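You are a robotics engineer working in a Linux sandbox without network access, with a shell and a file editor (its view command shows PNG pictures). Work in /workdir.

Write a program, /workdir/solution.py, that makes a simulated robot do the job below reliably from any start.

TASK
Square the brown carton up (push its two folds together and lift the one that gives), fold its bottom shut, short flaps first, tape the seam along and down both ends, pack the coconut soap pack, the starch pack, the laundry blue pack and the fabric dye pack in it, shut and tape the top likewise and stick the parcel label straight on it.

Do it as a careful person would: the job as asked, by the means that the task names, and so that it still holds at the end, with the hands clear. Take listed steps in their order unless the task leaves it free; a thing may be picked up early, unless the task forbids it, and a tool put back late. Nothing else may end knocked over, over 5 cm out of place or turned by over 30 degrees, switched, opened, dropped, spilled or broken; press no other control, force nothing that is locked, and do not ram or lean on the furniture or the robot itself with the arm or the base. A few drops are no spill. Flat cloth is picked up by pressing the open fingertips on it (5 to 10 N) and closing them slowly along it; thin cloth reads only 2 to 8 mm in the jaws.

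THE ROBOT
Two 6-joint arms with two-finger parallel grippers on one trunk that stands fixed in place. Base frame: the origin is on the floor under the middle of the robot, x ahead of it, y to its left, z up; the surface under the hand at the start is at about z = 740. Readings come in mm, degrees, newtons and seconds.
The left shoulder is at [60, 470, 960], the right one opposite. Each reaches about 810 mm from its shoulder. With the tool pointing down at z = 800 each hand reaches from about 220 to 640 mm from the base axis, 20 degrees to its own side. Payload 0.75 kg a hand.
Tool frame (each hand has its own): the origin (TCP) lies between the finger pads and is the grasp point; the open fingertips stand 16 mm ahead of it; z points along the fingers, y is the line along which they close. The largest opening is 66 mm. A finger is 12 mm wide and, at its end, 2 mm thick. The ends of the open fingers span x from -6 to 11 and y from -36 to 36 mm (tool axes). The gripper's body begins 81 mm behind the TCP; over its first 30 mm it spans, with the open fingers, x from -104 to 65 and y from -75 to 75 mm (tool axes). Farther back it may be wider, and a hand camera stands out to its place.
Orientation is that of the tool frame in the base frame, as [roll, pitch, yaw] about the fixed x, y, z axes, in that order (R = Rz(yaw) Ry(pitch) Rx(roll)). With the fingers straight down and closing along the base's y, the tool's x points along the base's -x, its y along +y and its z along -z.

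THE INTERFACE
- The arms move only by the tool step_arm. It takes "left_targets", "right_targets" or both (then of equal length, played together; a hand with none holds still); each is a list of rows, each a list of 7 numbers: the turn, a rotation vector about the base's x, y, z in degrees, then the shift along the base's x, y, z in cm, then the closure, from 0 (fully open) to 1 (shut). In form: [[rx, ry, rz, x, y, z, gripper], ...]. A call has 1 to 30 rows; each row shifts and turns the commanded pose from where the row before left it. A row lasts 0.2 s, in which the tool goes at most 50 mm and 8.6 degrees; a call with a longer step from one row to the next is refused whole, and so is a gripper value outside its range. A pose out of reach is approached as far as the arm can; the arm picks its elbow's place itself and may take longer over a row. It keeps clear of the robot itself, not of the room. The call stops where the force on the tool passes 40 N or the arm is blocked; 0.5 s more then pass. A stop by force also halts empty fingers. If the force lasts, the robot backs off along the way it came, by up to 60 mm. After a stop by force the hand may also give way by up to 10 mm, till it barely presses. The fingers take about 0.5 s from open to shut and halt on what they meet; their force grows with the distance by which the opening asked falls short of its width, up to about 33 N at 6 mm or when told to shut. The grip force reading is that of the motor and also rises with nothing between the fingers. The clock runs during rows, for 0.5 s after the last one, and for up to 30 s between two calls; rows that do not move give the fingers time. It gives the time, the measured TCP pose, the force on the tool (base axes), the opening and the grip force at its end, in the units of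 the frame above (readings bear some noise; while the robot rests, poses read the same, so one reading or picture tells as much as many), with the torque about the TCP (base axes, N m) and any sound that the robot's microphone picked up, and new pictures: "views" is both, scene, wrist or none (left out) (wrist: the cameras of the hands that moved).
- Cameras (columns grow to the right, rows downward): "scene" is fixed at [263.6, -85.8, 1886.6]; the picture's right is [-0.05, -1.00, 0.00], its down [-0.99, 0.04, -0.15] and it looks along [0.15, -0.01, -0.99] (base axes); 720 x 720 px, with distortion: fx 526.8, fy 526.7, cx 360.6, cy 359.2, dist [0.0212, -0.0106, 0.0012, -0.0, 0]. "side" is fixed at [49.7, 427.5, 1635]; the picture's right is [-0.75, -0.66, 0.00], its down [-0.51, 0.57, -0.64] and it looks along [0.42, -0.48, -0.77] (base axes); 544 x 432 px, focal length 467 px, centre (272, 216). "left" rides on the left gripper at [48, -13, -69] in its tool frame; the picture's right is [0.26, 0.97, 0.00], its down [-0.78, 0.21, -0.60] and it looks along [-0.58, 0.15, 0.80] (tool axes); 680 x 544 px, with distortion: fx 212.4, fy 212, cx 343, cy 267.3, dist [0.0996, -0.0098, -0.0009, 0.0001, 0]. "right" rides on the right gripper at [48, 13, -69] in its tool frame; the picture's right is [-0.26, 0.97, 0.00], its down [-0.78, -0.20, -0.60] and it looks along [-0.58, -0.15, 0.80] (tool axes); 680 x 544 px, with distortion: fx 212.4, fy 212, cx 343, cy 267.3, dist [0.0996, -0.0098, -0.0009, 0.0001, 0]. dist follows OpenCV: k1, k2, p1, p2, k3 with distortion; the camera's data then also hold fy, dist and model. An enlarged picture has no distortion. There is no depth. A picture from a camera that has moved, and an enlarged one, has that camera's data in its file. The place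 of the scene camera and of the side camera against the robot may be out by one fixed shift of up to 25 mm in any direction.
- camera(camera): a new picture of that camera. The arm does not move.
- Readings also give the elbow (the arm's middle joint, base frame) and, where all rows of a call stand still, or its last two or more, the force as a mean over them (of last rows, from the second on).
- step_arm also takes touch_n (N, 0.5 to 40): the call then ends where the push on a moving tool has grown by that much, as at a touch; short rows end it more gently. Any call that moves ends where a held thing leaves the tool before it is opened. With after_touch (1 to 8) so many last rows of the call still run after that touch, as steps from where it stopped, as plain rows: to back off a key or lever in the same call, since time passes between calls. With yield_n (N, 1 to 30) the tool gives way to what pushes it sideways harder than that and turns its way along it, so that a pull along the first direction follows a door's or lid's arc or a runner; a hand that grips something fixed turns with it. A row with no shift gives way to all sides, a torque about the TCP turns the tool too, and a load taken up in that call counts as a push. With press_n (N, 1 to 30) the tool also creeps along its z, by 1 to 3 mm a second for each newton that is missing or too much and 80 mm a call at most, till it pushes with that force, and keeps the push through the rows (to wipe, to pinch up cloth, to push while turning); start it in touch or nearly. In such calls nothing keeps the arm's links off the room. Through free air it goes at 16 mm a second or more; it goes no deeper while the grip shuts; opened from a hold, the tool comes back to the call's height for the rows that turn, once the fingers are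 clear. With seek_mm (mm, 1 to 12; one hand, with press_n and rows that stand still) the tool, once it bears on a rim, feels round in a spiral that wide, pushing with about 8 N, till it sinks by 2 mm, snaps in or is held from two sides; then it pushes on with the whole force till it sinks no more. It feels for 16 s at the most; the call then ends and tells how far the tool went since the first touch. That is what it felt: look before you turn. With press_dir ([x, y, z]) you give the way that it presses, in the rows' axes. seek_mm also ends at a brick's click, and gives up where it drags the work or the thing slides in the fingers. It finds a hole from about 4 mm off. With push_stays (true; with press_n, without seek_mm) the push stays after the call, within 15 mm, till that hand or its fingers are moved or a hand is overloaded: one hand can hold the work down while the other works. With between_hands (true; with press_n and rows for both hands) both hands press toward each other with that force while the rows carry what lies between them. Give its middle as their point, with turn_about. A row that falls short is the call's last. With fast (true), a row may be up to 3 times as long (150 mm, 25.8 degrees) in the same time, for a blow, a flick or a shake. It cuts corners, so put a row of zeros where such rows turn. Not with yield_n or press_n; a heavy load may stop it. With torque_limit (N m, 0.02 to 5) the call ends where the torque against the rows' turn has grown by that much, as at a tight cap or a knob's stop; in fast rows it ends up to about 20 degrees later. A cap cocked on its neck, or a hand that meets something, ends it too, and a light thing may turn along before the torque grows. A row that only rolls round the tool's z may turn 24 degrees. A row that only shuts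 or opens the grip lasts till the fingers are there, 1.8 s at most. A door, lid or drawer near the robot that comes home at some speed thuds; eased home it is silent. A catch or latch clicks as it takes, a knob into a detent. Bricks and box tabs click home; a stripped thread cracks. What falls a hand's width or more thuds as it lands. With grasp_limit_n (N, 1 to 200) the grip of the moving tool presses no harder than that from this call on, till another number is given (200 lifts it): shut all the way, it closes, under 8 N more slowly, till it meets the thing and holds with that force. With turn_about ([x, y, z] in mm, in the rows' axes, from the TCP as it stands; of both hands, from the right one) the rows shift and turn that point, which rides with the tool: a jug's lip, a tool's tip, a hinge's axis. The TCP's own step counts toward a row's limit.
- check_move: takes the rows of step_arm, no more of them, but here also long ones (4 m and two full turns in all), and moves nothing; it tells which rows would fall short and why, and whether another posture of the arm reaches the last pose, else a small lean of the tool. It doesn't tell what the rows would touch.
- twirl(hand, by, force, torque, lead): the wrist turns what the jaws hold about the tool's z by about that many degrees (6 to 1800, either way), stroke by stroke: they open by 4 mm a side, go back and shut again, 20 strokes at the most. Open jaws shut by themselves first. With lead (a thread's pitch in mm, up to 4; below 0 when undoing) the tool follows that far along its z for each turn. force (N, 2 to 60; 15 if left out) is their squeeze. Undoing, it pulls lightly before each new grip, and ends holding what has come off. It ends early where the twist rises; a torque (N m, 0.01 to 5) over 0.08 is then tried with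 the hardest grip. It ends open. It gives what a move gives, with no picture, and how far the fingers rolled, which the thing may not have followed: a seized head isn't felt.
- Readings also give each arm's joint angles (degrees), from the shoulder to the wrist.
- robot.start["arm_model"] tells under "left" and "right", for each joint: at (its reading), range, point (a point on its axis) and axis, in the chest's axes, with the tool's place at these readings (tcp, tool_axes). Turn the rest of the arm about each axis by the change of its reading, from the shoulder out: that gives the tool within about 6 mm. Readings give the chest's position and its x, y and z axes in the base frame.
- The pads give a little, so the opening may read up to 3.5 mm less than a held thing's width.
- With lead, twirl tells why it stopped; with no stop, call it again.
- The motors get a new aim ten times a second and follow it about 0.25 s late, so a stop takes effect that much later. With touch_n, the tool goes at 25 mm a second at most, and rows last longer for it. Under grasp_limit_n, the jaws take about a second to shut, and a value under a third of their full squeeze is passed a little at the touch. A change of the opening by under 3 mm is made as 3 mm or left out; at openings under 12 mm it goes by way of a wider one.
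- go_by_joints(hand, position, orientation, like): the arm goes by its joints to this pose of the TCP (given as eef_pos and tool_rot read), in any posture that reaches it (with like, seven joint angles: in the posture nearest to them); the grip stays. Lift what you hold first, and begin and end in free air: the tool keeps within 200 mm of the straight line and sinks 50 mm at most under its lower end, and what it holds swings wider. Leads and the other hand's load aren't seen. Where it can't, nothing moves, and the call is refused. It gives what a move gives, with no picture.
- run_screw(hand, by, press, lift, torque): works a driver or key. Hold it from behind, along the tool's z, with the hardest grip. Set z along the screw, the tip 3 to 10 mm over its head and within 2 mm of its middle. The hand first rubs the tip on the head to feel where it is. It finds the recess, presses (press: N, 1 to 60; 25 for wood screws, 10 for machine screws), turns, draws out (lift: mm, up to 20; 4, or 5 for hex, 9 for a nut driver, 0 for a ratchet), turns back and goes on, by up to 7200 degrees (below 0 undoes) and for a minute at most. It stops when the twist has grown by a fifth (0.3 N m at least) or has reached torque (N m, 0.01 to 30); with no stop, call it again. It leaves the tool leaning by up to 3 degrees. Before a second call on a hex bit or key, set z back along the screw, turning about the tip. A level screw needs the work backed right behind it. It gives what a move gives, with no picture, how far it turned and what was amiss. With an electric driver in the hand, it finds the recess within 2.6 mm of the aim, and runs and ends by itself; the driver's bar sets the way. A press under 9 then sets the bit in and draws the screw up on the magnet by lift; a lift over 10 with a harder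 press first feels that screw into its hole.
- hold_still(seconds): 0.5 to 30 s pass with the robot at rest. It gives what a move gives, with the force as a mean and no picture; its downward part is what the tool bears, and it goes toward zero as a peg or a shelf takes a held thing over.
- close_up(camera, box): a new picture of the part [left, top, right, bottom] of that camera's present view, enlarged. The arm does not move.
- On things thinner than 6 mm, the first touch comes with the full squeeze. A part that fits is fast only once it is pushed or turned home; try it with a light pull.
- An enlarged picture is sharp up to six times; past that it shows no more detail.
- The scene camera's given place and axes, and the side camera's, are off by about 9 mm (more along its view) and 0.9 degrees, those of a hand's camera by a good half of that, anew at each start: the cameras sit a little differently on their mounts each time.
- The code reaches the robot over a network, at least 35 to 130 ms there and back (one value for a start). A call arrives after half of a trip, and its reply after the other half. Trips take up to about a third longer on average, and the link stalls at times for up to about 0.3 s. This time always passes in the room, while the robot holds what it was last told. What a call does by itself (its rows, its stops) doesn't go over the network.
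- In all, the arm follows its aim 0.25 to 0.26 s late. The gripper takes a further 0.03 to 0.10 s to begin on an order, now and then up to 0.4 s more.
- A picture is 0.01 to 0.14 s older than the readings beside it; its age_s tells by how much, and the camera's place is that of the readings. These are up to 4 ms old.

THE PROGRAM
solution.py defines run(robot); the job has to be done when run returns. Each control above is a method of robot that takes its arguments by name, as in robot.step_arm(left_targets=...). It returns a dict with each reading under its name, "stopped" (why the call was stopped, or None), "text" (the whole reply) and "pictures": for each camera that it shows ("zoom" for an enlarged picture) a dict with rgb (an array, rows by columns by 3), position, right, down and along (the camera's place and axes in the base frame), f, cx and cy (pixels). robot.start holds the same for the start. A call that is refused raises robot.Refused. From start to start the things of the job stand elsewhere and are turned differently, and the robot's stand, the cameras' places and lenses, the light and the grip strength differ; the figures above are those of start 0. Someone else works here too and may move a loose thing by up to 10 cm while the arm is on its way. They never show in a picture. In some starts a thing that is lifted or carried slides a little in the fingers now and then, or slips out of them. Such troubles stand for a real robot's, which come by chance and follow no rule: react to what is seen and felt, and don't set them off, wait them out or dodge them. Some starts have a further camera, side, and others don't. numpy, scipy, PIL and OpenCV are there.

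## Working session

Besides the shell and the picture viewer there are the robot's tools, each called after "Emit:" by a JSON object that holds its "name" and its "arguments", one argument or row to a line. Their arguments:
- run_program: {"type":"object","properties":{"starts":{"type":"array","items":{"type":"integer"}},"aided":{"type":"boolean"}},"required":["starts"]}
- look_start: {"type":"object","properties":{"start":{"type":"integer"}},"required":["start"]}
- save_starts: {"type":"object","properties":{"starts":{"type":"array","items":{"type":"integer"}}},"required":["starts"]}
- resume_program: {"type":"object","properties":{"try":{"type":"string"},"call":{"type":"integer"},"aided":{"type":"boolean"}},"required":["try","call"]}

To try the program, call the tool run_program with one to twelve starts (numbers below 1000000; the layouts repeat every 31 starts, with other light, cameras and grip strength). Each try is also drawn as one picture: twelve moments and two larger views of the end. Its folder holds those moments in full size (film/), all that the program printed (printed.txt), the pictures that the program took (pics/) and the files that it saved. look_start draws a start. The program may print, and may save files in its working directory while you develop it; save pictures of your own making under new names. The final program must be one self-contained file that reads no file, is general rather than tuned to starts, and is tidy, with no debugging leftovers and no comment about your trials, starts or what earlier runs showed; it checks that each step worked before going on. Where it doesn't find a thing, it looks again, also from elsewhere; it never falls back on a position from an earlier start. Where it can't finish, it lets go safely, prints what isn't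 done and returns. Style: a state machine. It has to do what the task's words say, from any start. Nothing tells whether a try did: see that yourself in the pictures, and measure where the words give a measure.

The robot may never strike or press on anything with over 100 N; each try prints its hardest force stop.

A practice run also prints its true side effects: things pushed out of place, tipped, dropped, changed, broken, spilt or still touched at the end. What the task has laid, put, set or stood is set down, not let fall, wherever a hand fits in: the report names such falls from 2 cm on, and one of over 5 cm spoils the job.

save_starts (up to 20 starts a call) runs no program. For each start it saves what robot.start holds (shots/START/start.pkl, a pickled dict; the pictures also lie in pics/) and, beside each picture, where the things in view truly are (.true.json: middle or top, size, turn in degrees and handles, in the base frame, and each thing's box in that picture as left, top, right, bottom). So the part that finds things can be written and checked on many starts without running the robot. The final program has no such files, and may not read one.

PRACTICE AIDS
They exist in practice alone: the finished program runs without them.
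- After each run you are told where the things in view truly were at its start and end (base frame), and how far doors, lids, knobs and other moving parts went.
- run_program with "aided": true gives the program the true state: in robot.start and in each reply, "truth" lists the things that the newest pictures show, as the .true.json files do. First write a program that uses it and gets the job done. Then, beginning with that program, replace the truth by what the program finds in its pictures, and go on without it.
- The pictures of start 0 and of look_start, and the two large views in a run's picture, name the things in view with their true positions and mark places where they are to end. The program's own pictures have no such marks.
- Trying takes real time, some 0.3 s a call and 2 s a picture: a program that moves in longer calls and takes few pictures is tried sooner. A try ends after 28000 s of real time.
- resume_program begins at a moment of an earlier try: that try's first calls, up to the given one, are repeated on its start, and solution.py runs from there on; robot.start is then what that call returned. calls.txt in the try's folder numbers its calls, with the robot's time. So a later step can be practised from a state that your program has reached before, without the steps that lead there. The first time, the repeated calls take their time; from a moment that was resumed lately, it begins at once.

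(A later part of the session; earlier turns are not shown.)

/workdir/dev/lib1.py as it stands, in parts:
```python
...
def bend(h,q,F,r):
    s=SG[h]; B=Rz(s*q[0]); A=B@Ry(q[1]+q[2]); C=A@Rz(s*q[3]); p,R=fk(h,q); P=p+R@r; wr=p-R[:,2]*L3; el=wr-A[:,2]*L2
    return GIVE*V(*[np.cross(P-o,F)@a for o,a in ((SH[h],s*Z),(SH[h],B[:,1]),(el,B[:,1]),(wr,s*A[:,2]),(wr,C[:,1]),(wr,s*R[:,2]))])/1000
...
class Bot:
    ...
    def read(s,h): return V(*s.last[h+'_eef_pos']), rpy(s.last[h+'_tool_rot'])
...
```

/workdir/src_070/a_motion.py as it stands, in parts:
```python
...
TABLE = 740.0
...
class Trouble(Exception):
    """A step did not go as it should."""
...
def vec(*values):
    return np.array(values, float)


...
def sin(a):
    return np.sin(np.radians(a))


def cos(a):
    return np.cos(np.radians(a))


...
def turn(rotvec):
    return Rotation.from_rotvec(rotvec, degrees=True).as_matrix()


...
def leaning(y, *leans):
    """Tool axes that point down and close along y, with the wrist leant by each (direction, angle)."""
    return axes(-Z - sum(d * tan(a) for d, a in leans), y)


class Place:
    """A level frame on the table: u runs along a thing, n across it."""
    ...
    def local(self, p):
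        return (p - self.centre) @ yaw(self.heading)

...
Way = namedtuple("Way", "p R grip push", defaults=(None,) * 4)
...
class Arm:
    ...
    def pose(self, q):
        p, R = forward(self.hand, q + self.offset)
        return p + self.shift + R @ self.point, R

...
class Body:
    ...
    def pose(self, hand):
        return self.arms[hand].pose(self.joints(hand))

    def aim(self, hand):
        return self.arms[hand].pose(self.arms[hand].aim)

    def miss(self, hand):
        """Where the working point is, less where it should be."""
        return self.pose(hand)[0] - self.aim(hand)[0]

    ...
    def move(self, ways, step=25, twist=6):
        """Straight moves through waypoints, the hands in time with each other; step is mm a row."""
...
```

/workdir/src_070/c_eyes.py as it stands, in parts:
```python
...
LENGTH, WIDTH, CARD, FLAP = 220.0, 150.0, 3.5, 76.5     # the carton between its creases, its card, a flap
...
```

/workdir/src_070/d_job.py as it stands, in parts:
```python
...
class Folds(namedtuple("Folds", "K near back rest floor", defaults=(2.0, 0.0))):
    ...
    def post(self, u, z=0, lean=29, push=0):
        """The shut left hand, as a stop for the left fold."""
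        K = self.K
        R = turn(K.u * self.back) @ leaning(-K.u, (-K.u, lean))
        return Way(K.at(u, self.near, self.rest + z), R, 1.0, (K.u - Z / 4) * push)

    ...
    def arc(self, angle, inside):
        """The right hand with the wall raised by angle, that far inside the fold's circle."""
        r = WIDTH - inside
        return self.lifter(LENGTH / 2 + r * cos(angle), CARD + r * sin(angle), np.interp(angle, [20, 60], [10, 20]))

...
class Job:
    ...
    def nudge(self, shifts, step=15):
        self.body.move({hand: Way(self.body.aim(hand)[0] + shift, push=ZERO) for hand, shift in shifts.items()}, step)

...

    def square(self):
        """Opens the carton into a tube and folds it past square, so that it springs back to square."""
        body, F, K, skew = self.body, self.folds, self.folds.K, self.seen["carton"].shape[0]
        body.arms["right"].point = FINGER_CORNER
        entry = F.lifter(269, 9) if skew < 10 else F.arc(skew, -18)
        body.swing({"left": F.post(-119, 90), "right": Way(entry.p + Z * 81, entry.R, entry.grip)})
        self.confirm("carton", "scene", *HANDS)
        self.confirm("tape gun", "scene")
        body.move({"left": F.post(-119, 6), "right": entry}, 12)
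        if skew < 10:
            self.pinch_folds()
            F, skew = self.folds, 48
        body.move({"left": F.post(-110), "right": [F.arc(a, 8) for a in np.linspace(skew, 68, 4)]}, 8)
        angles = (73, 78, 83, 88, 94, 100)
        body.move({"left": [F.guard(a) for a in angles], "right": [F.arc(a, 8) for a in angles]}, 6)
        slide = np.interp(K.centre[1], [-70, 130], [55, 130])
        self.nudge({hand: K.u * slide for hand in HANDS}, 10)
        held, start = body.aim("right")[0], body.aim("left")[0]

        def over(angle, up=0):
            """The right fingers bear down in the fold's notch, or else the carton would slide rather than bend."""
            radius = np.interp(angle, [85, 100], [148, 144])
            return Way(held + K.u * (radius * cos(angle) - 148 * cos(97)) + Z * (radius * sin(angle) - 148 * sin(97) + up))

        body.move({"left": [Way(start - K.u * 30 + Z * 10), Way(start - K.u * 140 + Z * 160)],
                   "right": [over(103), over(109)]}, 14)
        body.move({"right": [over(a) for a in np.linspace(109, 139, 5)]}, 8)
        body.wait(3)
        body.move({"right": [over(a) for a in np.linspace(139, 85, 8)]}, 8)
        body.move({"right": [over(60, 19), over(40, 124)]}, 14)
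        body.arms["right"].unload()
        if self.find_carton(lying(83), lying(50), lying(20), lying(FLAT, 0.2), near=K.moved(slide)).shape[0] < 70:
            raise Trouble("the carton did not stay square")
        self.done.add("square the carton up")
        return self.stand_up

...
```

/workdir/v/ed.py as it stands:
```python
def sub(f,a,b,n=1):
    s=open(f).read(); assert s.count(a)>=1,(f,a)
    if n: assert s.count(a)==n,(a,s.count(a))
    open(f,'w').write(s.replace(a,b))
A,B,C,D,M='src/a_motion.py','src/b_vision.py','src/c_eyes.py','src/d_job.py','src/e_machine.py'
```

```bash
cd /workdir; cat dev/shim.py | head -150; cat dev/x6.py; cat mk.py; head -5 runs/069_start73/calls.txt | cut -c1-300
```

```text
# ================= dev shim
import pickle, re, time, base64, io, traceback
from PIL import Image
np.set_printoptions(precision=1,suppress=True,linewidth=160)
DRY=False
def log(*a):
    s=re.sub(r'\[ ','[',re.sub(r'  +',' ',' '.join(str(x) for x in a)))
    if DRY: DRYLOG.append(s); return
    with open('log.txt','a') as f: print(s,file=f)
GL=globals()
def light(t):
    try: return ('T',t.name,[type(c.cell_contents).__name__ for c in t.model.__closure__ or []])
    except Exception: return None
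THINGS={}
def remember(f):
    def g(*a,**k):
        t=f(*a,**k); THINGS[id(t)]=(f.__name__,a,k,t); return t
    g.__name__=f.__name__; return g
for _n in ('lying','standing','lying_pack','flat_label','held_label'): GL[_n]=remember(GL[_n])
class Pk(pickle.Pickler):
    def persistent_id(s,o):
        if isinstance(o,Thing): return ('thing',)+THINGS[id(o)][:3] if id(o) in THINGS else ('name',[k for k,v in GL.items() if v is o][0])
        if isinstance(o,type) and GL.get(o.__name__) is o: return ('name',o.__name__)
class Upk(pickle.Unpickler):
    def persistent_load(s,n): return GL[n[1]] if n[0]=='name' else GL[n[1]](*n[2],**n[3])
def dumps(o): f=io.BytesIO(); Pk(f).dump(o); return f.getvalue()
def brief(r): return {k:v for k,v in r.items() if k.startswith(('left_','right_')) or k=='t'}
class DevBody(Body):
    n=0; truth={}; job=None; quiet=False; cur=''
    def __getstate__(s): return {k:v for k,v in s.__dict__.items() if k not in('robot','reading','states')}
    def call(s,control,**a):
        r=Body.call(s,control,**a); s.n+=1; s.take(r)
        odd={k:v for k,v in r.items() if not k.startswith(('left_','right_','chest','stops so','head pan')) and 'allow a turn' not in k and k not in('t','text','pictures','truth') and v}
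        if odd: log(f'  NOTE#{s.n}',str(odd)[:200])
        return r
    def take(s,r):
        if r.get('truth'): s.truth={**s.truth,**{t['name'].replace('brown carton','c').replace('blue tape ',''):dict(t,n=s.n) for t in r['truth']}}
    def mark(s,name):
        if DRY: return
        if not hasattr(s,'states'): s.states={}
        s.cur=name; s.stamp=s.reading['t']; s.stampq=s.joints('right'); s.states[s.n]=(name,dumps(s.job)); pickle.dump(s.states,open('states.pkl','wb')); log(f'== {name} @{s.n} t{s.reading["t"]:.0f}')
    def play(s,paths):
        try: Body.play(s,paths)
        finally:
            if not DRY and not s.quiet and len(next(iter(paths.values())))>1: log(f"#{s.n}",*[f"{h[0]} p{s.pose(h)[0].round().astype(int)} e{s.miss(h).round().astype(int)} F{vec(*s.reading[h+'_contact_force']).round().astype(int)} g{s.opening(h):.0f}" for h in paths if np.linalg.norm(s.miss(h))>0 ])
        if not DRY and not s.quiet and s.cur in TRACE: TRACE[s.cur](s.job)
    def grip(s,h,c,**k):
        t=s.reading['t']; w=Body.grip(s,h,c,**k); log(f"#{s.n} grip {h[0]} {c:.2f} -> {w} F{s.reading[h+'_gripper_force']} {s.reading['t']-t:.1f}s"); return w
    def swing(s,*a,**k):
        was=s.quiet; s.quiet=True
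        try: Body.swing(s,*a,**k)
        finally: s.quiet=was
    def snap(s,name,P=None,mm=260):
        if DRY: return
        e=s.job.eyes; was=e.keep; e.keep=False; v=e.look(['scene'],vec(400,-30,830) if P is None else P,mm)[0]; e.keep=was
        Image.fromarray(np.clip(v.rgb,0,255).astype('u1')).save(f'p{s.n:03d}_{name}.png'); s.tell()
    def flaps(s): return ' '.join(f"{k[2:].replace(' bottom','B').replace(' top','T').replace(' flap','').replace(' wall','W').replace('left','l').replace('right','r').replace('front','f').replace('back','b')}{v['now']:.0f}" for k,v in sorted(s.truth.items()) if 'now' in v and abs(v['now'])>4 and s.n-v['n']<4)
    def tell(s):
        t=s.truth
        if t: log('  T',s.flaps(),*[(n,[int(x) for x in t[n]['centre']],t[n].get('yaw'),t[n].get('tilt')) for n in ('c','gun') if n in t])
    def frame(s):
        t=s.truth; c=vec(*t['c']['centre']); t={k:v for k,v in t.items() if t['c']['n']-v['n']<3}
        W=-unit(np.mean([x['axis'] for k,x in t.items() if k.endswith(' wall')],0))
        u=unit(np.mean([vec(*t['c '+k+' flap']['axis'])*g for k,g in (('front top',1),('front bottom',-1),('back top',-1),('back bottom',1)) if 'c '+k+' flap' in t],0))
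        skew=np.mean([t[k]['now'] if 'left' in k or 'right' in k else 180-t[k]['now'] for k in t if k.endswith(' wall')])
        u=unit(u-W*(u@W)); return c,u,W,np.cross(u,W),skew
    def true_place(s,thing):
        t=s.truth
        if thing.name=='carton':
            if len(thing.usual)==1: return Place(*t['c']['centre'][:2],t['c']['yaw'])
            c,u,w,n,skew=s.frame(); return Place(*(c+n*76.75+u*75*cos(skew))[:2],wrap(atan2(u[1],u[0])+45,180)-45)
        if thing.name=='tape gun': return Place(*t['gun']['handles'][0][:2],t['gun']['yaw'])
        if thing.name=='label': return Place(*t['parcel label']['centre'][:2],t['parcel label']['yaw']+90)
        return Place(*t[thing.name]['centre'][:2],t[thing.name]['yaw'])
class DevEyes(Eyes):
    keep=True
    def __getstate__(s):
        d=dict(s.__dict__); d['scene']=dict(s.scene,rgb=s.scene['rgb'].shape); del d['overview']; return d
    def view(s,camera,picture):
        v=Eyes.view(s,camera,picture); b=s.body
        if s.keep and not DRY and picture is not s.scene and s.greys:
            Image.fromarray(picture['rgb']).save(f'L{b.n:03d}_{camera}.png')
            with open('looks.pkl','ab') as f: pickle.dump((b.n,camera,{k:x for k,x in picture.items() if k!='rgb'},brief(b.reading),b.truth),f)
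        return v
    def tell(s,tag,g):
        b=s.body; err=''
        try:
            T=b.true_place(g.thing)
            if hasattr(s,'gauge'): A,B=s.gauge; T=Place(*A.at(*B.local(T.centre)[:2])[:2],T.heading+A.heading-B.heading)
            err=f"err {T.local(g.place.centre)[:2]} {wrap(g.place.heading-T.heading,180):.1f}"+(' | '+b.flaps() if g.thing.name=='carton' else '')
        except Exception: pass
        log(f"  {tag}#{b.n} {g.thing.name[:7]} {g.place.centre[:2].round().astype(int)} {g.place.heading:.0f} {np.round(g.shape).astype(int) if len(g.shape) else ''} s{g.support:.2f} d{g.doubt:.1f}",err)
    def locate(s,*a):
        s.inner=True; g=Eyes.locate(s,*a); s.inner=False; s.tell('see',g); return g
    def refine(s,*a):
        g=Eyes.refine(s,*a)
        if not getattr(s,'inner',0): s.tell('conf',g)
        return g
    def adjust(s,K,views,edges):
        r=Eyes.adjust(s,K,views,edges); log(f'  cal {r[0]:.2f} n{len(edges)}',*[x for a in s.body.arms.values() for x in (a.offset,a.shift)],s.scene_error)
        if s.body.truth: s.gauge=r[1],s.body.true_place(lying(2)); log('  gauge',(s.gauge[0].centre-s.gauge[1].centre)[:2],round(s.gauge[0].heading-s.gauge[1].heading,1))
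        return r
    def taped(s,view,K,end,h):
        r=Eyes.taped(s,view,K,end,h); log('  taped',end,h,r); return r
    def gun_in_hand(s,hold):
        r=Eyes.gun_in_hand(s,hold); b=s.body; tr=''
        if 'gun' in b.truth and b.truth['gun']['n']==b.n:
            t=b.truth['gun']; p,R=b.pose('right'); p=p-R@b.arms['right'].point; H=R.T@(vec(*t['handles'][0])-p); d=R.T@(vec(*t['centre'])-vec(*t['handles'][0]))
            tr=f"true {H} {atan2(d[2],d[0]):.1f} side {atan2(d[1],np.hypot(d[0],d[2]))+10.5:.1f}"
        log(f'  inhand#{b.n}',r and f"{r[0]} {atan2(r[1][2,0],r[1][0,0]):.1f} side {90-np.degrees(np.arccos(r[1][1,0])):.1f}",tr); return r
Body_,Eyes_=Body,Eyes
def boot(robot,state):
    if state:
        def off(c):
            b=c[1].body; b.reading=robot.start
            if hasattr(b,'stamp'): return abs(b.stamp-robot.start['t'])+np.abs(b.stampq-b.joints('right')).sum()
            return sum(np.abs(b.arms[h].aim-b.joints(h)).sum() for h in HANDS)
        Arm.load=[]; name,job=min([(n,Upk(io.BytesIO(d)).load()) for n,d in state],key=off); b=job.body; b.robot=robot; b.reading=robot.start; e=job.eyes
        e.scene['rgb']=np.zeros(e.scene['rgb'],'u1'); e.overview=e.view('scene',e.scene)
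        if not hasattr(job,'done'):
            job.done=set(STEPS[:3] +STEPS[3:3+len(job.packed)] if job.face=='top' else STEPS[:2]); job.gun_home=job.seen['tape gun'].place; job.gun_handled=True; job.taping=False
            for a in b.arms.values(): a.load=[]; a.adrift=False
        return job,name
    job=DevJob.__new__(DevJob); b=DevBody(robot); b.job=job; b.take(robot.start); e=DevEyes(b)
    GL['Body'],GL['Eyes']=lambda r:b,lambda x:e
    try: job.__init__(robot)
    finally: GL['Body'],GL['Eyes']=Body_,Eyes_
    return job,'get_ready'
class Stop(Exception): pass
def drive(robot,state,until=None,first=None):
    job,name=boot(robot,state); b=job.body
    def marked(f):
        def g(self,*a):
            b.mark(f.__name__ if not a else f'{f.__name__}:{a[0].__name__}')
            if until and until(self,f.__name__): raise Stop
            try: return f(self,*a)
            except Trouble as e:
                log('TROUBLE',f.__name__,e); b.snap('trouble',mm=330); raise
        g.__name__=f.__name__; return g
    for n in STATES: setattr(DevJob,n,marked(getattr(DevJob,n)))
    name=first or name
    try: work(job,job.recover(getattr(job,name[8:])) if name.startswith('recover:') else getattr(job,name))
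    except Stop: pass
    except Exception: log('CRASH',traceback.format_exc()[-600:])
    b.mark('end'); log('UNDONE',[x for x in STEPS if x not in job.done]); b.snap('end',mm=200); return job
STATES='get_ready calibrate survey size_up make_room square stand_up fold_short_flaps fold_long_flaps fetch_gun hold_flaps start_tape round_edge shift_hold tape_seam tape_far_end cut_tape clear_seam lay_gun_down tidy_gun check_seam turn_over check_turn spread_flaps fetch_pack stow_pack fetch_label lay_label press_label recover give_up'.split()
STATE=None; TRACE={}
def gunlog(job,tag='',look=True):
class DevJob(Job): pass
_play=DevBody.play
def play(s,paths):
    if s.cur!='square' or s.quiet or s.aim('right')[0][2]<TABLE+20 or s.aim('right')[0][2]>TABLE+170: return _play(s,paths)
    N=len(paths['right']); s.quiet=True
    for i in range(0,N,5):
        _play(s,{h:p[i:i+5] for h,p in paths.items()})
        e=s.job.eyes; e.keep=False; v=e.look(['scene'],s.job.folds.K.at(40,0,60),260)[0]; e.keep=True; Image.fromarray(np.clip(v.rgb,0,255).astype('u1')).save(f'g{s.n:03d}.png')
        t=s.truth; T=s.true_place(lying(2)); A,B=e.gauge; T=Place(*A.at(*B.local(T.centre)[:2])[:2],T.heading+A.heading-B.heading)
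        a=np.mean([t[k]['now'] if 'left' in k or 'right' in k else 180-t[k]['now'] for k in t if k.endswith(' wall') and t[k]['n']==s.n]); K=s.job.folds.K
        l,r=[T.local(s.pose(h)[0]) for h in HANDS]; r=r-vec(110,0,3.5); l=l-vec(-110,0,3.5)
        log(f"#{s.n} a{a:.0f} K{K.local(T.centre)[:2].round()} {T.heading-K.heading:.0f} z{t['c']['centre'][2]:.0f} tilt{t['c']['tilt']} | r rad {r[0]*cos(a)+r[2]*sin(a):.0f} out {r[0]*sin(a)-r[2]*cos(a):.0f} n {r[1]:.0f} | l rad {l[0]*cos(a)+l[2]*sin(a):.0f} out {-l[0]*sin(a)+l[2]*cos(a):.0f} n {l[1]:.0f} e{(s.miss('left')@yaw(K.heading)).round()}{(s.miss('right')@yaw(K.heading)).round()}")
    s.quiet=False
DevBody.play=play
def run(robot): drive(robot,STATE,until=lambda j,n:n in('stand_up','recover'))
"""mk.py exp.py [run call]...: builds solution.py from src + shim + experiment (+ saved states for resumes)"""
import sys,pickle,base64,glob,os,zlib
def build(exp): return ''.join(open(f).read() for f in sorted(glob.glob('src/*.py'))+['dev/shim.py'])+open(exp).read()
if __name__=='__main__':
    src=build(sys.argv[1]); A=sys.argv[2:]
    if A:
        st=[pickle.load(open((f'runs/{r}' if os.path.isdir(f'runs/{r}') else glob.glob(f'runs/{r}*')[0])+'/states.pkl','rb'))[int(c)] for r,c in zip(A[::2],A[1::2])]
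        src+=f"import zlib\nSTATE=pickle.loads(zlib.decompress(base64.b64decode({base64.b64encode(zlib.compress(pickle.dumps(st)))!r})))\n"
    open('solution.py','w').write(src)
1 2.0 s go_by_joints
2 3.8 s go_by_joints
3 7.5 s step_arm
4 7.5 s close_up
5 8.1 s close_up
```

```bash
cd /workdir; cat > v/e7.py <<'EOF'
exec(open('v/ed.py').read())
sub(D,'''    def square(self):
''','''    def bear_on_fold(self, pressing):
        """Presses the right fingers down on the raised fold; where they have lost its notch, they slide up the wall to it."""
        body = self.body
        body.move({"right": pressing}, 6)
        for notch in TABLE + self.folds.floor + CARD + WIDTH + vec(1, 2.5, 4):
            if body.miss("right")[2] > 8:
                return
            for _ in range(5):
                short = notch - body.pose("right")[0][2]
                if short > 0.5:
                    self.nudge({"right": Z * np.clip(0.8 * short, 1, 12)}, 3)
            body.move({"right": pressing}, 4)

    def square(self):
''')
sub(D,'''        body.move({"left": [Way(start - K.u * 30 + Z * 10)''','''        self.bear_on_fold(over(101))
        body.move({"left": [Way(start - K.u * 30 + Z * 10)''')
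EOF
python3 v/e7.py; python3 mk.py dev/x6.py 069_start73 128
```

```text
(no output)
```

Emit:
{"name": "resume_program", "arguments": {
  "try": "069_start73",
  "call": 128,
  "aided": true
}}

```text
start 73: the program ran to its end; ended at 344 s after 95 calls; force stops 0; side effects: none; picture: runs/071_start73/film.png
truly, at the start (base frame, mm): brown carton middle [497.0, 38.0, 742.0], turned -121.0 degrees; coconut soap pack middle [542.0, 350.0, 762.0], turned 38.0 degrees; brown carton inside top [459.0, 61.0, 818.0], turned -121.0 degrees; starch pack middle [596.0, 281.0, 761.0], turned 38.0 degrees; laundry blue pack middle [642.0, 429.0, 759.0], turned 38.0 degrees; fabric dye pack middle [696.0, 360.0, 758.0], turned 38.0 degrees; parcel label middle [420.0, -494.0, 815.0], turned -68.0 degrees; brown carton back bottom flap middle [343.0, -44.0, 751.0], turned to 0.0 degrees (shut 90.0, open 0.0); brown carton back wall middle [419.0, -90.0, 751.0], turned to 178.0 degrees (shut 90.0, open 0.0); brown carton back top flap middle [495.0, -136.0, 751.0], turned to 0.0 degrees (shut 90.0, open 0.0); brown carton front bottom flap middle [421.0, 84.0, 742.0], turned to 0.0 degrees (shut 90.0, open 0.0); orange t-shirt middle [454.0, 684.0, 776.0], its own corners (two of the hem, then the upper outer ends) [[375.0, 680.0, 745.0], [447.0, 688.0, 745.0], [503.0, 586.0, 745.0], [399.0, 761.0, 745.0]], the middle of its top edge [538.0, 661.0, 749.0], 20% lying open; brown carton left bottom flap middle [442.0, 112.0, 748.0], turned to 0.0 degrees (shut 90.0, open 0.0); white wash basket middle [451.0, 675.0, 780.0], turned -90.0 degrees; brown carton left wall middle [515.0, 68.0, 748.0], turned to 2.0 degrees (shut 90.0, open 0.0);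 brown carton front top flap middle [573.0, -8.0, 742.0], turned to 0.0 degrees (shut 90.0, open 0.0)
truly, at the end (base frame, mm): brown carton middle [510.0, 108.0, 742.0], turned -125.0 degrees; coconut soap pack middle [543.0, 351.0, 762.0], turned 39.0 degrees; brown carton inside top [474.0, 133.0, 818.0], turned -125.0 degrees; starch pack middle [602.0, 283.0, 761.0], turned 41.0 degrees; laundry blue pack middle [642.0, 431.0, 759.0], turned 39.0 degrees; fabric dye pack middle [697.0, 362.0, 758.0], turned 39.0 degrees; parcel label middle [420.0, -494.0, 815.0], turned -68.0 degrees; label feeder middle [444.0, -485.0, 777.0], turned -68.0 degrees; brown carton back bottom flap middle [383.0, 82.0, 862.0], turned to 0.0 degrees (shut 90.0, open 0.0); brown carton left bottom flap middle [478.0, 209.0, 803.0], turned to 0.1 degrees (shut 90.0, open 0.0); blue tape gun middle [504.0, -292.0, 769.0], turned 14.0 degrees; brown carton back wall middle [455.0, 30.0, 862.0], turned to 129.3 degrees (shut 90.0, open 0.0); brown carton left wall middle [547.0, 160.0, 803.0], turned to 50.7 degrees (shut 90.0, open 0.0); brown carton front bottom flap middle [438.0, 159.0, 742.0], turned to 0.1 degrees (shut 90.0, open 0.0); brown carton right bottom flap middle [349.0, 27.0, 801.0], turned to 0.9 degrees (shut 90.0, open 0.0); brown carton left top flap middle [616.0, 111.0, 803.0], turned to 0.1 degrees (shut 90.0, open 0.0)
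truly, parts that move: brown carton back bottom flap turns from 90 (shut) to 0 (open) degrees: 0 at the start, 0 to 0 on the way, 0 at the end; brown carton back wall turns from 90 (shut) to 0 (open) degrees: 178 at the start, 71.7 to 178 on the way, 129.3 at the end; brown carton back top flap turns from 90 (shut) to 0 (open) degrees: 0 at the start, 0 to 0 on the way, 0 at the end; brown carton front bottom flap turns from 90 (shut) to 0 (open) degrees: 0 at the start, 0 to 0.2 on the way, 0.1 at the end; brown carton left bottom flap turns from 90 (shut) to 0 (open) degrees: 0 at the start, 0 to 0.1 on the way, 0.1 at the end; brown carton left wall turns from 90 (shut) to 0 (open) degrees: 2 at the start, 2 to 108.3 on the way, 50.7 at the end; brown carton front top flap turns from 90 (shut) to 0 (open) degrees: 0 at the start, 0 to 0 on the way, 0 at the end; brown carton right top flap turns from 90 (shut) to 0 (open) degrees: -0 at the start, -0 to 0.6 on the way, 0.5 at the end
square: the carton did not stay square.
```

```bash
cd /workdir; cut -c1-170 runs/071_start73/log.txt; ls runs/071_start73 | tr '\n' ' '
```

```text
== square @128 t252
 conf#132 carton [515 106] -124 [51] s1.00 d0.2 err [-0.2 0.2] -0.0 | bW129 lW51 rW51
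 conf#133 tape gu [425 -333] 14 s0.97 d0.3 err [1.4 -0. ] -0.2
#134 l p[554 223 755] e[1 -1 5] F[-17 6 8] g0 r p[366 -53 874] e[1 1 -2] F[3 3 6] g13
#136 a56 K[1. 0.] -0 z742 tilt0 | r rad 142 out 2 n -35 | l rad 3 out 7 n -33 e[-3. 3. 5.][-3. 0. -1.]
#138 a70 K[2. 0.] -0 z742 tilt0 | r rad 141 out 1 n -35 | l rad 4 out 7 n -32 e[-2. 3. 5.][-2. 0. -2.]
#140 a77 K[1. 1.] 1 z742 tilt0 | r rad 141 out -1 n -37 | l rad 14 out 7 n -34 e[-2. 0. 1.][-2. 1. -3.]
#142 a85 K[0. -0.] -0 z742 tilt0 | r rad 143 out -2 n -34 | l rad 29 out 6 n -34 e[-2. 1. 1.][-2. 1. -2.]
#144 a89 K[1. -3.] -1 z752 tilt5 | r rad 144 out -14 n -28 | l rad 48 out 10 n -34 e[-2. 0. 1.][-2. 2. -1.]
#146 a89 K[-1. -6.] -2 z769 tilt14 | r rad 141 out -28 n -25 | l rad 58 out 18 n -34 e[-4. -1. -0.][-2. 1. -2.]
#148 a88 K[40. -1.] -0 z763 tilt11 | r rad 138 out -25 n -32 | l rad 53 out 15 n -35 e[-6. -1. -5.][-2. 1. -4.]
#150 a88 K[84. -2.] -0 z761 tilt10 | r rad 138 out -22 n -31 | l rad 54 out 14 n -35 e[-7. -1. -5.][-1. 2. -4.]
#152 a88 K[112. -2.] -0 z762 tilt11 | r rad 139 out -23 n -31 | l rad 53 out 14 n -34 e[-6. -1. -5.][-2. 2. -4.]
#154 a66 K[101. -2.] -0 z791 tilt27 | r rad 116 out -68 n -31 | l rad 50 out 20 n -34 e[-4. -1. -5.][-0. 2. -4.]
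#156 a64 K[101. -3.] -0 z791 tilt27 | r rad 125 out -77 n -30 | l rad 51 out 20 n -33 e[-2. -1. -4.][-2. 3. -3.]
#158 a64 K[101. -3.] -0 z791 tilt27 | r rad 130 out -80 n -30 | l rad 51 out 21 n -33 e[-2. -1. -4.][-1. 2. -3.]
#160 a64 K[100. -3.] -0 z792 tilt27 | r rad 131 out -81 n -29 | l rad 52 out 21 n -32 e[-2. -1. -3.][-2. 2. -4.]
#162 a63 K[99. -2.] -0 z792 tilt27 | r rad 133 out -83 n -30 | l rad 52 out 20 n -34 e[-2. -1. -3.][-2. 2. -2.]
#164 a63 K[99. -2.] -0 z791 tilt27 | r rad 116 out -75 n -29 | l rad 52 out 21 n -34 e[-2. -1. -2.][-1. 3. -4.]
#166 a62 K[99. -2.] -0 z792 tilt27 | r rad 112 out -75 n -29 | l rad 53 out 21 n -34 e[-1. -1. -2.][-2. 3. -3.]
#168 a62 K[99. -2.] -0 z792 tilt27 | r rad 123 out -81 n -30 | l rad 53 out 21 n -34 e[-1. -1. -2.][-2. 3. -3.]
#170 a62 K[99. -2.] -0 z792 tilt28 | r rad 129 out -85 n -30 | l rad 53 out 21 n -34 e[-1. -1. -2.][-2. 3. -3.]
#172 a62 K[99. -2.] -0 z793 tilt28 | r rad 131 out -86 n -30 | l rad 53 out 21 n -34 e[-1. -1. -2.][-2. 3. -2.]
#174 a62 K[99. -2.] -0 z792 tilt27 | r rad 115 out -77 n -30 | l rad 54 out 21 n -34 e[-1. -1. -1.][-2. 3. -3.]
#176 a62 K[99. -2.] -0 z792 tilt27 | r rad 113 out -75 n -30 | l rad 54 out 21 n -34 e[-1. -1. -1.][-2. 3. -3.]
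#178 a62 K[99. -2.] -0 z793 tilt28 | r rad 124 out -82 n -29 | l rad 55 out 22 n -33 e[-1. -1. -0.][-2. 3. -1.]
#180 a62 K[99. -2.] -0 z793 tilt28 | r rad 130 out -86 n -29 | l rad 54 out 22 n -33 e[-1. -1. -0.][-2. 3. -2.]
#182 a62 K[99. -2.] -0 z793 tilt28 | r rad 131 out -87 n -29 | l rad 54 out 22 n -33 e[-1. -1. -0.][-3. 3. -2.]
#184 a62 K[99. -2.] -0 z793 tilt28 | r rad 115 out -78 n -29 | l rad 55 out 23 n -33 e[-2. -0. 1.][-2. 4. -3.]
#186 a62 K[99. -2.] -0 z792 tilt27 | r rad 114 out -75 n -29 | l rad 55 out 22 n -33 e[-2. -0. 1.][-2. 4. -2.]
#188 a64 K[39. -2.] 1 z761 tilt10 | r rad 136 out -24 n -31 | l rad 85 out 20 n -32 e[-2. -1. -5.][-2. 4. -3.]
#190 a63 K[8. 0.] -0 z742 tilt0 | r rad 147 out -2 n -31 | l rad 132 out 53 n -35 e[-1. 1. -2.][-2. 4. -3.]
#192 a62 K[1. 0.] -1 z742 tilt0 | r rad 147 out -2 n -28 | l rad 166 out 109 n -38 e[-1. -0. 0.][-2. 4. -2.]
#194 a62 K[-0. 1.] -1 z742 tilt0 | r rad 147 out -2 n -29 | l rad 179 out 131 n -39 e[-1. -0. 1.][-2. 3. -1.]
#196 a74 K[-0. 1.] -1 z742 tilt0 | r rad 140 out 0 n -29 | l rad 201 out 94 n -38 e[-1. -0. 1.][-6. 4. 13.]
#198 a83 K[-0. 1.] -1 z742 tilt0 | r rad 104 out 4 n -32 | l rad 213 out 63 n -39 e[-2. -0. 1.][-2. 2. -1.]
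#200 a88 K[-0. 1.] -1 z742 tilt0 | r rad 89 out 1 n -31 | l rad 218 out 43 n -39 e[-2. -0. 1.][-2. 2. -2.]
#203 a80 K[-0. 1.] -1 z744 tilt1 | r rad 106 out 3 n -33 | l rad 209 out 74 n -38 e[-3. -0. 0.][-3. 0. -5.]
#205 a69 K[-1. 0.] -1 z742 tilt0 | r rad 132 out 4 n -31 | l rad 193 out 109 n -38 e[-2. 0. 0.][-2. 1. -4.]
#207 a51 K[-1. 0.] -1 z742 tilt0 | r rad 154 out -21 n -29 | l rad 149 out 164 n -38 e[-2. 0. 0.][-3. 3. -3.]
#209 a51 K[-1. 0.] -1 z742 tilt0 | r rad 180 out -1 n -28 | l rad 148 out 165 n -38 e[-2. -0. -0.][-3. 3. -2.]
#211 a51 K[-1. 0.] -1 z742 tilt0 | r rad 189 out 9 n -27 | l rad 148 out 165 n -38 e[-2. -0. -0.][-2. 3. -3.]
#213 a51 K[-1. 0.] -1 z742 tilt0 | r rad 229 out 54 n -27 | l rad 148 out 165 n -38 e[-2. -0. -0.][-3. 3. -0.]
#215 a51 K[-1. 0.] -1 z742 tilt0 | r rad 296 out 44 n -26 | l rad 146 out 164 n -38 e[-3. -1. -2.][-2. 2. -2.]
#217 a51 K[-1. 0.] -1 z742 tilt0 | r rad 310 out 43 n -26 | l rad 146 out 164 n -38 e[-3. -1. -2.][-0. 3. -3.]
 see#221 carton [516 107] -125 [50] s0.96 d0.2 err [-0.6 0.1] -0.1 | bW129 lW51
TROUBLE square the carton did not stay square
 T bW129 lW51 ('c', [510, 108, 742], -125.0, 0) ('gun', [504, -292, 769], 14.0, 0)
== recover:square @222 t341
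== end @222 t341
UNDONE ['square the carton up', 'fold the bottom shut', 'tape the bottom', 'pack the coconut soap pack', 'pack the starch pack', 'pack the laundry blue pack', 'pack the f
 T bW129 lW51 ('c', [510, 108, 742], -125.0, 0) ('gun', [504, -292, 769], 14.0, 0)
L130_scene.png L131_left.png L132_right.png L133_scene.png L219_scene.png L220_left.png L221_right.png calls.txt film film.png g136.png g138.png g140.png g142.png g144.png g146.png g148.png g150.png g152.png g154.png g156.png g158.png g160.png g162.png g164.png g166.png g168.png g170.png g172.png g174.png g176.png g178.png g180.png g182.png g184.png g186.png g188.png g190.png g192.png g194.png g196.png g198.png g200.png g203.png g205.png g207.png g209.png g211.png g213.png g215.png g217.png log.txt looks.pkl p222_trouble.png p223_end.png pics printed.txt solution.py states.pkl 
```

```bash
cd /workdir; cp src_070/d_job.py src/d_job.py; cat > v/e7.py <<'EOF'
exec(open('v/ed.py').read())
sub(D,'''    def square(self):
''','''    def catch_fold(self, skew):
        """Feels for the notch of a fold that is raised already."""
        body, F = self.body, self.folds
        for angle in skew + vec(2, 3.5, 0.5, 5, -1):
            body.move({"left": F.post(-110), "right": F.arc(angle, -12)}, 8)
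            body.move({"left": F.post(-110, push=5), "right": F.arc(angle, 16)}, 4)
            if body.miss("right") @ (F.K.u * cos(angle) + Z * sin(angle)) > 2.5:
                return
            body.move({"right": F.arc(angle, -12)}, 8)
        raise Trouble("the fingers do not find the fold")

    def square(self):
''')
sub(D,'''            F, skew = self.folds, 48
        body.move({"left": F.post(-110), "right": [F.arc(a, 8) for a in np.linspace(skew, 68, 4)]}, 8)
''','''            F, skew = self.folds, 42
        else:
            self.catch_fold(skew)
        body.move({"left": F.post(-110), "right": [F.arc(a, 8) for a in np.linspace(skew + 6, 68, 4)]}, 8)
''')
sub(D,'''        held, start = body.aim("right")[0], body.aim("left")[0]
''','''        (held, R), start = body.aim("right"), body.aim("left")[0]
''')
sub(D,'''            """The right fingers bear down in the fold's notch, or else the carton would slide rather than bend."""
            radius = np.interp(angle, [85, 100], [148, 144])
            return Way(held + K.u * (radius * cos(angle) - 148 * cos(97)) + Z * (radius * sin(angle) - 148 * sin(97) + up))
''','''            """The right fingers bear down in the fold's notch, or else the carton would tip rather than bend."""
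            radius, upright = np.interp(angle, [85, 100], [148, 144]), np.interp(angle, [97, 112], [0, 12])
            return Way(held + K.u * (radius * cos(angle) - 148 * cos(97)) + Z * (radius * sin(angle) - 148 * sin(97) + up),
                       turn(-K.n * upright) @ R)
''')
EOF
python3 v/e7.py; python3 mk.py dev/x6.py 069_start73 128; python3 - <<'EOF'
exec(open('/workdir/src/a_motion.py').read())
K=Place(0,0,-120); R=leaning(-K.n,(K.u,20)); print(K.local(K.centre+R[:,2]), K.local(K.centre+(turn(-K.n*12)@R)[:,2]))
EOF
```

```text
[-3.42020143e-01  1.02580461e-17 -9.39692621e-01] [-1.39173101e-01  5.94578630e-18 -9.90268069e-01]
```

Emit:
{"name": "resume_program", "arguments": {
  "try": "069_start73",
  "call": 128,
  "aided": true
}}

```text
start 73: the program ran to its end; ended at 321 s after 66 calls; force stops 0; side effects: none; picture: runs/072_start73/film.png
truly, at the start (base frame, mm): brown carton middle [497.0, 38.0, 742.0], turned -121.0 degrees; coconut soap pack middle [542.0, 350.0, 762.0], turned 38.0 degrees; brown carton inside top [459.0, 61.0, 818.0], turned -121.0 degrees; starch pack middle [596.0, 281.0, 761.0], turned 38.0 degrees; laundry blue pack middle [642.0, 429.0, 759.0], turned 38.0 degrees; fabric dye pack middle [696.0, 360.0, 758.0], turned 38.0 degrees; parcel label middle [420.0, -494.0, 815.0], turned -68.0 degrees; brown carton back bottom flap middle [343.0, -44.0, 751.0], turned to 0.0 degrees (shut 90.0, open 0.0); brown carton back wall middle [419.0, -90.0, 751.0], turned to 178.0 degrees (shut 90.0, open 0.0); brown carton back top flap middle [495.0, -136.0, 751.0], turned to 0.0 degrees (shut 90.0, open 0.0); brown carton front bottom flap middle [421.0, 84.0, 742.0], turned to 0.0 degrees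 (shut 90.0, open 0.0); orange t-shirt middle [454.0, 684.0, 776.0], its own corners (two of the hem, then the upper outer ends) [[375.0, 680.0, 745.0], [447.0, 688.0, 745.0], [503.0, 586.0, 745.0], [399.0, 761.0, 745.0]], the middle of its top edge [538.0, 661.0, 749.0], 20% lying open; brown carton left bottom flap middle [442.0, 112.0, 748.0], turned to 0.0 degrees (shut 90.0, open 0.0); white wash basket middle [451.0, 675.0, 780.0], turned -90.0 degrees; brown carton left wall middle [515.0, 68.0, 748.0], turned to 2.0 degrees (shut 90.0, open 0.0); brown carton front top flap middle [573.0, -8.0, 742.0], turned to 0.0 degrees (shut 90.0, open 0.0)
truly, at the end (base frame, mm): brown carton middle [427.0, -17.0, 742.0], turned -122.0 degrees; coconut soap pack middle [542.0, 350.0, 762.0], turned 39.0 degrees; brown carton inside top [390.0, 7.0, 818.0], turned -122.0 degrees; starch pack middle [604.0, 286.0, 761.0], turned 41.0 degrees; laundry blue pack middle [642.0, 430.0, 759.0], turned 39.0 degrees; fabric dye pack middle [697.0, 361.0, 758.0], turned 39.0 degrees; parcel label middle [420.0, -494.0, 815.0], turned -68.0 degrees; label feeder middle [444.0, -485.0, 777.0], turned -68.0 degrees; brown carton right top flap middle [428.0, -175.0, 815.0], turned to 0.5 degrees (shut 90.0, open 0.0); blue tape gun middle [504.0, -292.0, 769.0], turned 14.0 degrees; brown carton left bottom flap middle [403.0, 104.0, 816.0], turned to 0.1 degrees (shut 90.0, open 0.0); brown carton back top flap middle [479.0, -102.0, 889.0], turned to 0.0 degrees (shut 90.0, open 0.0); brown carton right wall middle [356.0, -130.0, 815.0], turned to 72.8 degrees (shut 90.0, open 0.0); brown carton back bottom flap middle [329.0, -7.0, 889.0], turned to 0.1 degrees (shut 90.0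, open 0.0); brown carton left wall middle [475.0, 59.0, 816.0], turned to 72.8 degrees (shut 90.0, open 0.0); brown carton back wall middle [404.0, -54.0, 889.0], turned to 107.2 degrees (shut 90.0, open 0.0)
truly, parts that move: brown carton back bottom flap turns from 90 (shut) to 0 (open) degrees: 0 at the start, 0 to 0.1 on the way, 0.1 at the end; brown carton back wall turns from 90 (shut) to 0 (open) degrees: 178 at the start, 45 to 178 on the way, 107.2 at the end; brown carton back top flap turns from 90 (shut) to 0 (open) degrees: 0 at the start, 0 to 0 on the way, 0 at the end; brown carton front bottom flap turns from 90 (shut) to 0 (open) degrees: 0 at the start, 0 to 0.3 on the way, 0.3 at the end; brown carton left bottom flap turns from 90 (shut) to 0 (open) degrees: 0 at the start, 0 to 0.1 on the way, 0.1 at the end; brown carton left wall turns from 90 (shut) to 0 (open) degrees: 2 at the start, 2 to 135 on the way, 72.8 at the end; brown carton front top flap turns from 90 (shut) to 0 (open) degrees: 0 at the start, 0 to 0.1 on the way, 0.1 at the end; brown carton right bottom flap turns from 90 (shut) to 0 (open) degrees: 1 at the start, 0.9 to 1 on the way, 0.9 at the end
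```

```bash
cd /workdir; cut -c1-170 runs/072_start73/log.txt
```

```text
== square @128 t252
 conf#132 carton [515 106] -124 [51] s1.00 d0.2 err [0. 0.3] 0.0 | bW129 lW51 rW51
 conf#133 tape gu [425 -333] 14 s0.97 d0.4 err [1.3 0. ] -0.2
#134 l p[555 223 755] e[2 -1 5] F[-11 3 7] g0 r p[367 -53 873] e[2 1 -3] F[3 3 4] g13
#136 a49 K[4. -0.] -0 z742 tilt0 | r rad 158 out -13 n -34 | l rad 0 out 7 n -33 e[-1. 2. 4.][-2. 1. -4.]
#138 a51 K[4. -0.] 1 z742 tilt0 | r rad 148 out -18 n -37 | l rad -2 out 4 n -32 e[0. 1. 1.][-4. 1. 11.]
#140 a54 K[3. -1.] 1 z742 tilt0 | r rad 149 out -18 n -37 | l rad -2 out 3 n -32 e[-0. 1. 0.][-6. 0. 22.]
#142 a61 K[3. -1.] 1 z742 tilt0 | r rad 151 out -18 n -36 | l rad -2 out 3 n -33 e[-0. -0. -1.][-6. 1. 12.]
#144 a67 K[3. -1.] 1 z742 tilt0 | r rad 153 out -18 n -37 | l rad -1 out 4 n -33 e[-0. -0. -1.][-5. -0. 13.]
#146 a76 K[-1. -1.] 1 z748 tilt3 | r rad 156 out -9 n -36 | l rad 12 out 8 n -32 e[-4. 1. -0.][-5. 0. 12.]
#148 a89 K[0. -0.] 1 z755 tilt7 | r rad 159 out 2 n -37 | l rad 27 out 5 n -33 e[-2. 0. -1.][-7. -0. 14.]
#150 a92 K[-1. -1.] 1 z745 tilt2 | r rad 161 out -11 n -36 | l rad 47 out 7 n -32 e[-1. 0. -0.][-7. -0. 16.]
#152 a98 K[-1. -1.] 1 z745 tilt2 | r rad 162 out -10 n -35 | l rad 61 out 6 n -31 e[-0. 1. 1.][-7. 0. 16.]
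#154 a86 K[20. -0.] 1 z742 tilt0 | r rad 159 out -16 n -37 | l rad 53 out 6 n -35 e[-14. -2. -5.][-6. -1. 17.]
#156 a85 K[62. 1.] 1 z742 tilt0 | r rad 159 out -17 n -35 | l rad 54 out 6 n -34 e[-16. -1. -4.][-7. 2. 17.]
#158 a83 K[88. 2.] 1 z742 tilt0 | r rad 158 out -17 n -37 | l rad 54 out 7 n -35 e[-19. 1. -4.][-6. 2. 16.]
#160 a91 K[88. 2.] 1 z742 tilt0 | r rad 159 out -15 n -37 | l rad 86 out 26 n -35 e[-1. -0. -4.][-10. 2. 23.]
#162 a93 K[88. 2.] 1 z742 tilt0 | r rad 160 out -15 n -36 | l rad 143 out 59 n -35 e[-0. -1. -4.][-11. 2. 24.]
#164 a95 K[88. 2.] 1 z742 tilt0 | r rad 159 out -15 n -36 | l rad 206 out 88 n -34 e[-0. -1. -0.][-11. 2. 24.]
#166 a96 K[88. 2.] 1 z742 tilt0 | r rad 160 out -15 n -36 | l rad 231 out 97 n -34 e[0. -0. 1.][-12. 2. 25.]
#168 a106 K[88. 2.] 1 z742 tilt0 | r rad 162 out -13 n -36 | l rad 245 out 57 n -33 e[0. 0. 2.][-13. 2. 31.]
#170 a135 K[135. 1.] 1 z742 tilt0 | r rad 167 out -6 n -36 | l rad 276 out -36 n -32 e[-1. -0. 2.][-5. 1. 10.]
#172 a135 K[119. 2.] 1 z742 tilt0 | r rad 166 out -7 n -35 | l rad 265 out -47 n -33 e[-1. -1. 2.][-8. 1. 22.]
#175 a135 K[140. 1.] 1 z742 tilt0 | r rad 167 out -6 n -36 | l rad 279 out -32 n -32 e[-1. -1. 1.][-6. 0. 5.]
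#177 a127 K[146. 1.] 2 z742 tilt0 | r rad 162 out -5 n -37 | l rad 284 out 15 n -27 e[-1. -0. -0.][-5. -0. 2.]
#179 a116 K[149. 1.] 2 z742 tilt0 | r rad 159 out -5 n -37 | l rad 277 out 72 n -27 e[-1. -0. -0.][-5. 1. 5.]
#181 a104 K[149. 1.] 2 z742 tilt0 | r rad 159 out -6 n -37 | l rad 256 out 128 n -27 e[-2. -1. -0.][-8. 2. 11.]
#183 a99 K[149. 1.] 2 z742 tilt0 | r rad 158 out -7 n -37 | l rad 244 out 150 n -27 e[-2. -1. -0.][-8. 2. 12.]
#185 a74 K[149. 1.] 2 z742 tilt0 | r rad 154 out -10 n -38 | l rad 159 out 237 n -27 e[-2. -1. -1.][-6. 3. 8.]
#187 a73 K[149. 1.] 2 z742 tilt0 | r rad 214 out 5 n -40 | l rad 153 out 241 n -27 e[-2. -1. -1.][-3. 2. -1.]
#189 a73 K[149. 1.] 2 z742 tilt0 | r rad 225 out 10 n -40 | l rad 153 out 241 n -27 e[-2. -1. -1.][-2. 2. -3.]
 see#193 carton [433 -19] -122 [73] s0.94 d0.2 err [-0.2 0.8] 0.1 | bW107 lW73 rW73
== stand_up @193 t320
== end @193 t320
UNDONE ['fold the bottom shut', 'tape the bottom', 'pack the coconut soap pack', 'pack the starch pack', 'pack the laundry blue pack', 'pack the fabric dye pack', 'fold t
 T bW107 lW73 rW73 ('c', [427, -17, 742], -122.0, 0) ('gun', [504, -292, 769], 14.0, 0)
```

```bash
cd /workdir; cat > v/e8.py <<'EOF'
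exec(open('v/ed.py').read())
sub(D,'vec(2, 3.5, 0.5, 5, -1)','vec(1.5, 3, 0.5, 4.5)')
sub(D,'np.interp(angle, [85, 100], [148, 144]), np.interp(angle, [97, 112], [0, 12])','np.interp(angle, [109, 125], [144, 150]), np.interp(angle, [97, 112], [0, 12])')
sub(D,'''        body.move({"right": [over(a) for a in np.linspace(139, 85, 8)]}, 8)
        body.move({"right": [over(60, 19), over(40, 124)]}, 14)
''','''        body.move({"right": [*[over(a) for a in np.linspace(139, 100, 6)], over(97, 30)]}, 8)
        body.move({"right": over(60, 100)}, 14)
''')
EOF
python3 v/e8.py; python3 mk.py dev/x6.py 069_start73 63
```

```text
(no output)
```

Emit:
{"name": "resume_program", "arguments": {
  "try": "069_start73",
  "call": 63,
  "aided": true
}}

```text
start 73: the program ran to its end; ended at 198 s after 67 calls; force stops 0; side effects: none; picture: runs/073_start73/film.png
truly, at the start (base frame, mm): brown carton middle [497.0, 38.0, 742.0], turned -121.0 degrees; coconut soap pack middle [542.0, 350.0, 762.0], turned 38.0 degrees; brown carton inside top [459.0, 61.0, 818.0], turned -121.0 degrees; starch pack middle [596.0, 281.0, 761.0], turned 38.0 degrees; laundry blue pack middle [642.0, 429.0, 759.0], turned 38.0 degrees; fabric dye pack middle [696.0, 360.0, 758.0], turned 38.0 degrees; parcel label middle [420.0, -494.0, 815.0], turned -68.0 degrees; brown carton back bottom flap middle [343.0, -44.0, 751.0], turned to 0.0 degrees (shut 90.0, open 0.0); brown carton back wall middle [419.0, -90.0, 751.0], turned to 178.0 degrees (shut 90.0, open 0.0); brown carton back top flap middle [495.0, -136.0, 751.0], turned to 0.0 degrees (shut 90.0, open 0.0); brown carton front bottom flap middle [421.0, 84.0, 742.0], turned to 0.0 degrees (shut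 90.0, open 0.0); orange t-shirt middle [454.0, 684.0, 776.0], its own corners (two of the hem, then the upper outer ends) [[375.0, 680.0, 745.0], [447.0, 688.0, 745.0], [503.0, 586.0, 745.0], [399.0, 761.0, 745.0]], the middle of its top edge [538.0, 661.0, 749.0], 20% lying open; brown carton left bottom flap middle [442.0, 112.0, 748.0], turned to 0.0 degrees (shut 90.0, open 0.0); white wash basket middle [451.0, 675.0, 780.0], turned -90.0 degrees; brown carton left wall middle [515.0, 68.0, 748.0], turned to 2.0 degrees (shut 90.0, open 0.0); brown carton front top flap middle [573.0, -8.0, 742.0], turned to 0.0 degrees (shut 90.0, open 0.0)
truly, at the end (base frame, mm): brown carton middle [455.0, -38.0, 742.0], turned -120.0 degrees; coconut soap pack middle [542.0, 350.0, 762.0], turned 38.0 degrees; brown carton inside top [416.0, -16.0, 818.0], turned -120.0 degrees; starch pack middle [596.0, 281.0, 761.0], turned 38.0 degrees; laundry blue pack middle [642.0, 429.0, 759.0], turned 38.0 degrees; fabric dye pack middle [696.0, 360.0, 758.0], turned 38.0 degrees; parcel label middle [420.0, -494.0, 815.0], turned -68.0 degrees; label feeder middle [444.0, -485.0, 777.0], turned -68.0 degrees; blue tape gun middle [504.0, -292.0, 769.0], turned 14.0 degrees; brown carton right top flap middle [473.0, -177.0, 819.0], turned to -0.0 degrees (shut 90.0, open 0.0); brown carton left bottom flap middle [438.0, 102.0, 819.0], turned to 0.0 degrees (shut 90.0, open 0.0); brown carton back bottom flap middle [379.0, 8.0, 895.0], turned to 0.0 degrees (shut 90.0, open 0.0); brown carton right wall middle [399.0, -134.0, 819.0], turned to 90.4 degrees (shut 90.0, open 0.0); brown carton left wall middle [511.0, 59.0, 819.0], turned to 90.4 degrees (shut 90.0, open 0.0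); brown carton back wall middle [456.0, -37.0, 895.0], turned to 89.6 degrees (shut 90.0, open 0.0); brown carton back top flap middle [532.0, -82.0, 895.0], turned to 0.0 degrees (shut 90.0, open 0.0)
truly, parts that move: brown carton back bottom flap turns from 90 (shut) to 0 (open) degrees: 0 at the start, 0 to 0 on the way, 0 at the end; brown carton back wall turns from 90 (shut) to 0 (open) degrees: 178 at the start, 45 to 178 on the way, 89.6 at the end; brown carton back top flap turns from 90 (shut) to 0 (open) degrees: 0 at the start, 0 to 0 on the way, 0 at the end; brown carton front bottom flap turns from 90 (shut) to 0 (open) degrees: 0 at the start, 0 to 0.1 on the way, 0.1 at the end; brown carton left bottom flap turns from 90 (shut) to 0 (open) degrees: 0 at the start, 0 to 0 on the way, 0 at the end; brown carton left wall turns from 90 (shut) to 0 (open) degrees: 2 at the start, 2 to 135 on the way, 90.4 at the end; brown carton front top flap turns from 90 (shut) to 0 (open) degrees: 0 at the start, 0 to 0 on the way, 0 at the end; brown carton right top flap turns from 90 (shut) to 0 (open) degrees: -0 at the start, -0 to -0 on the way, -0 at the end
```

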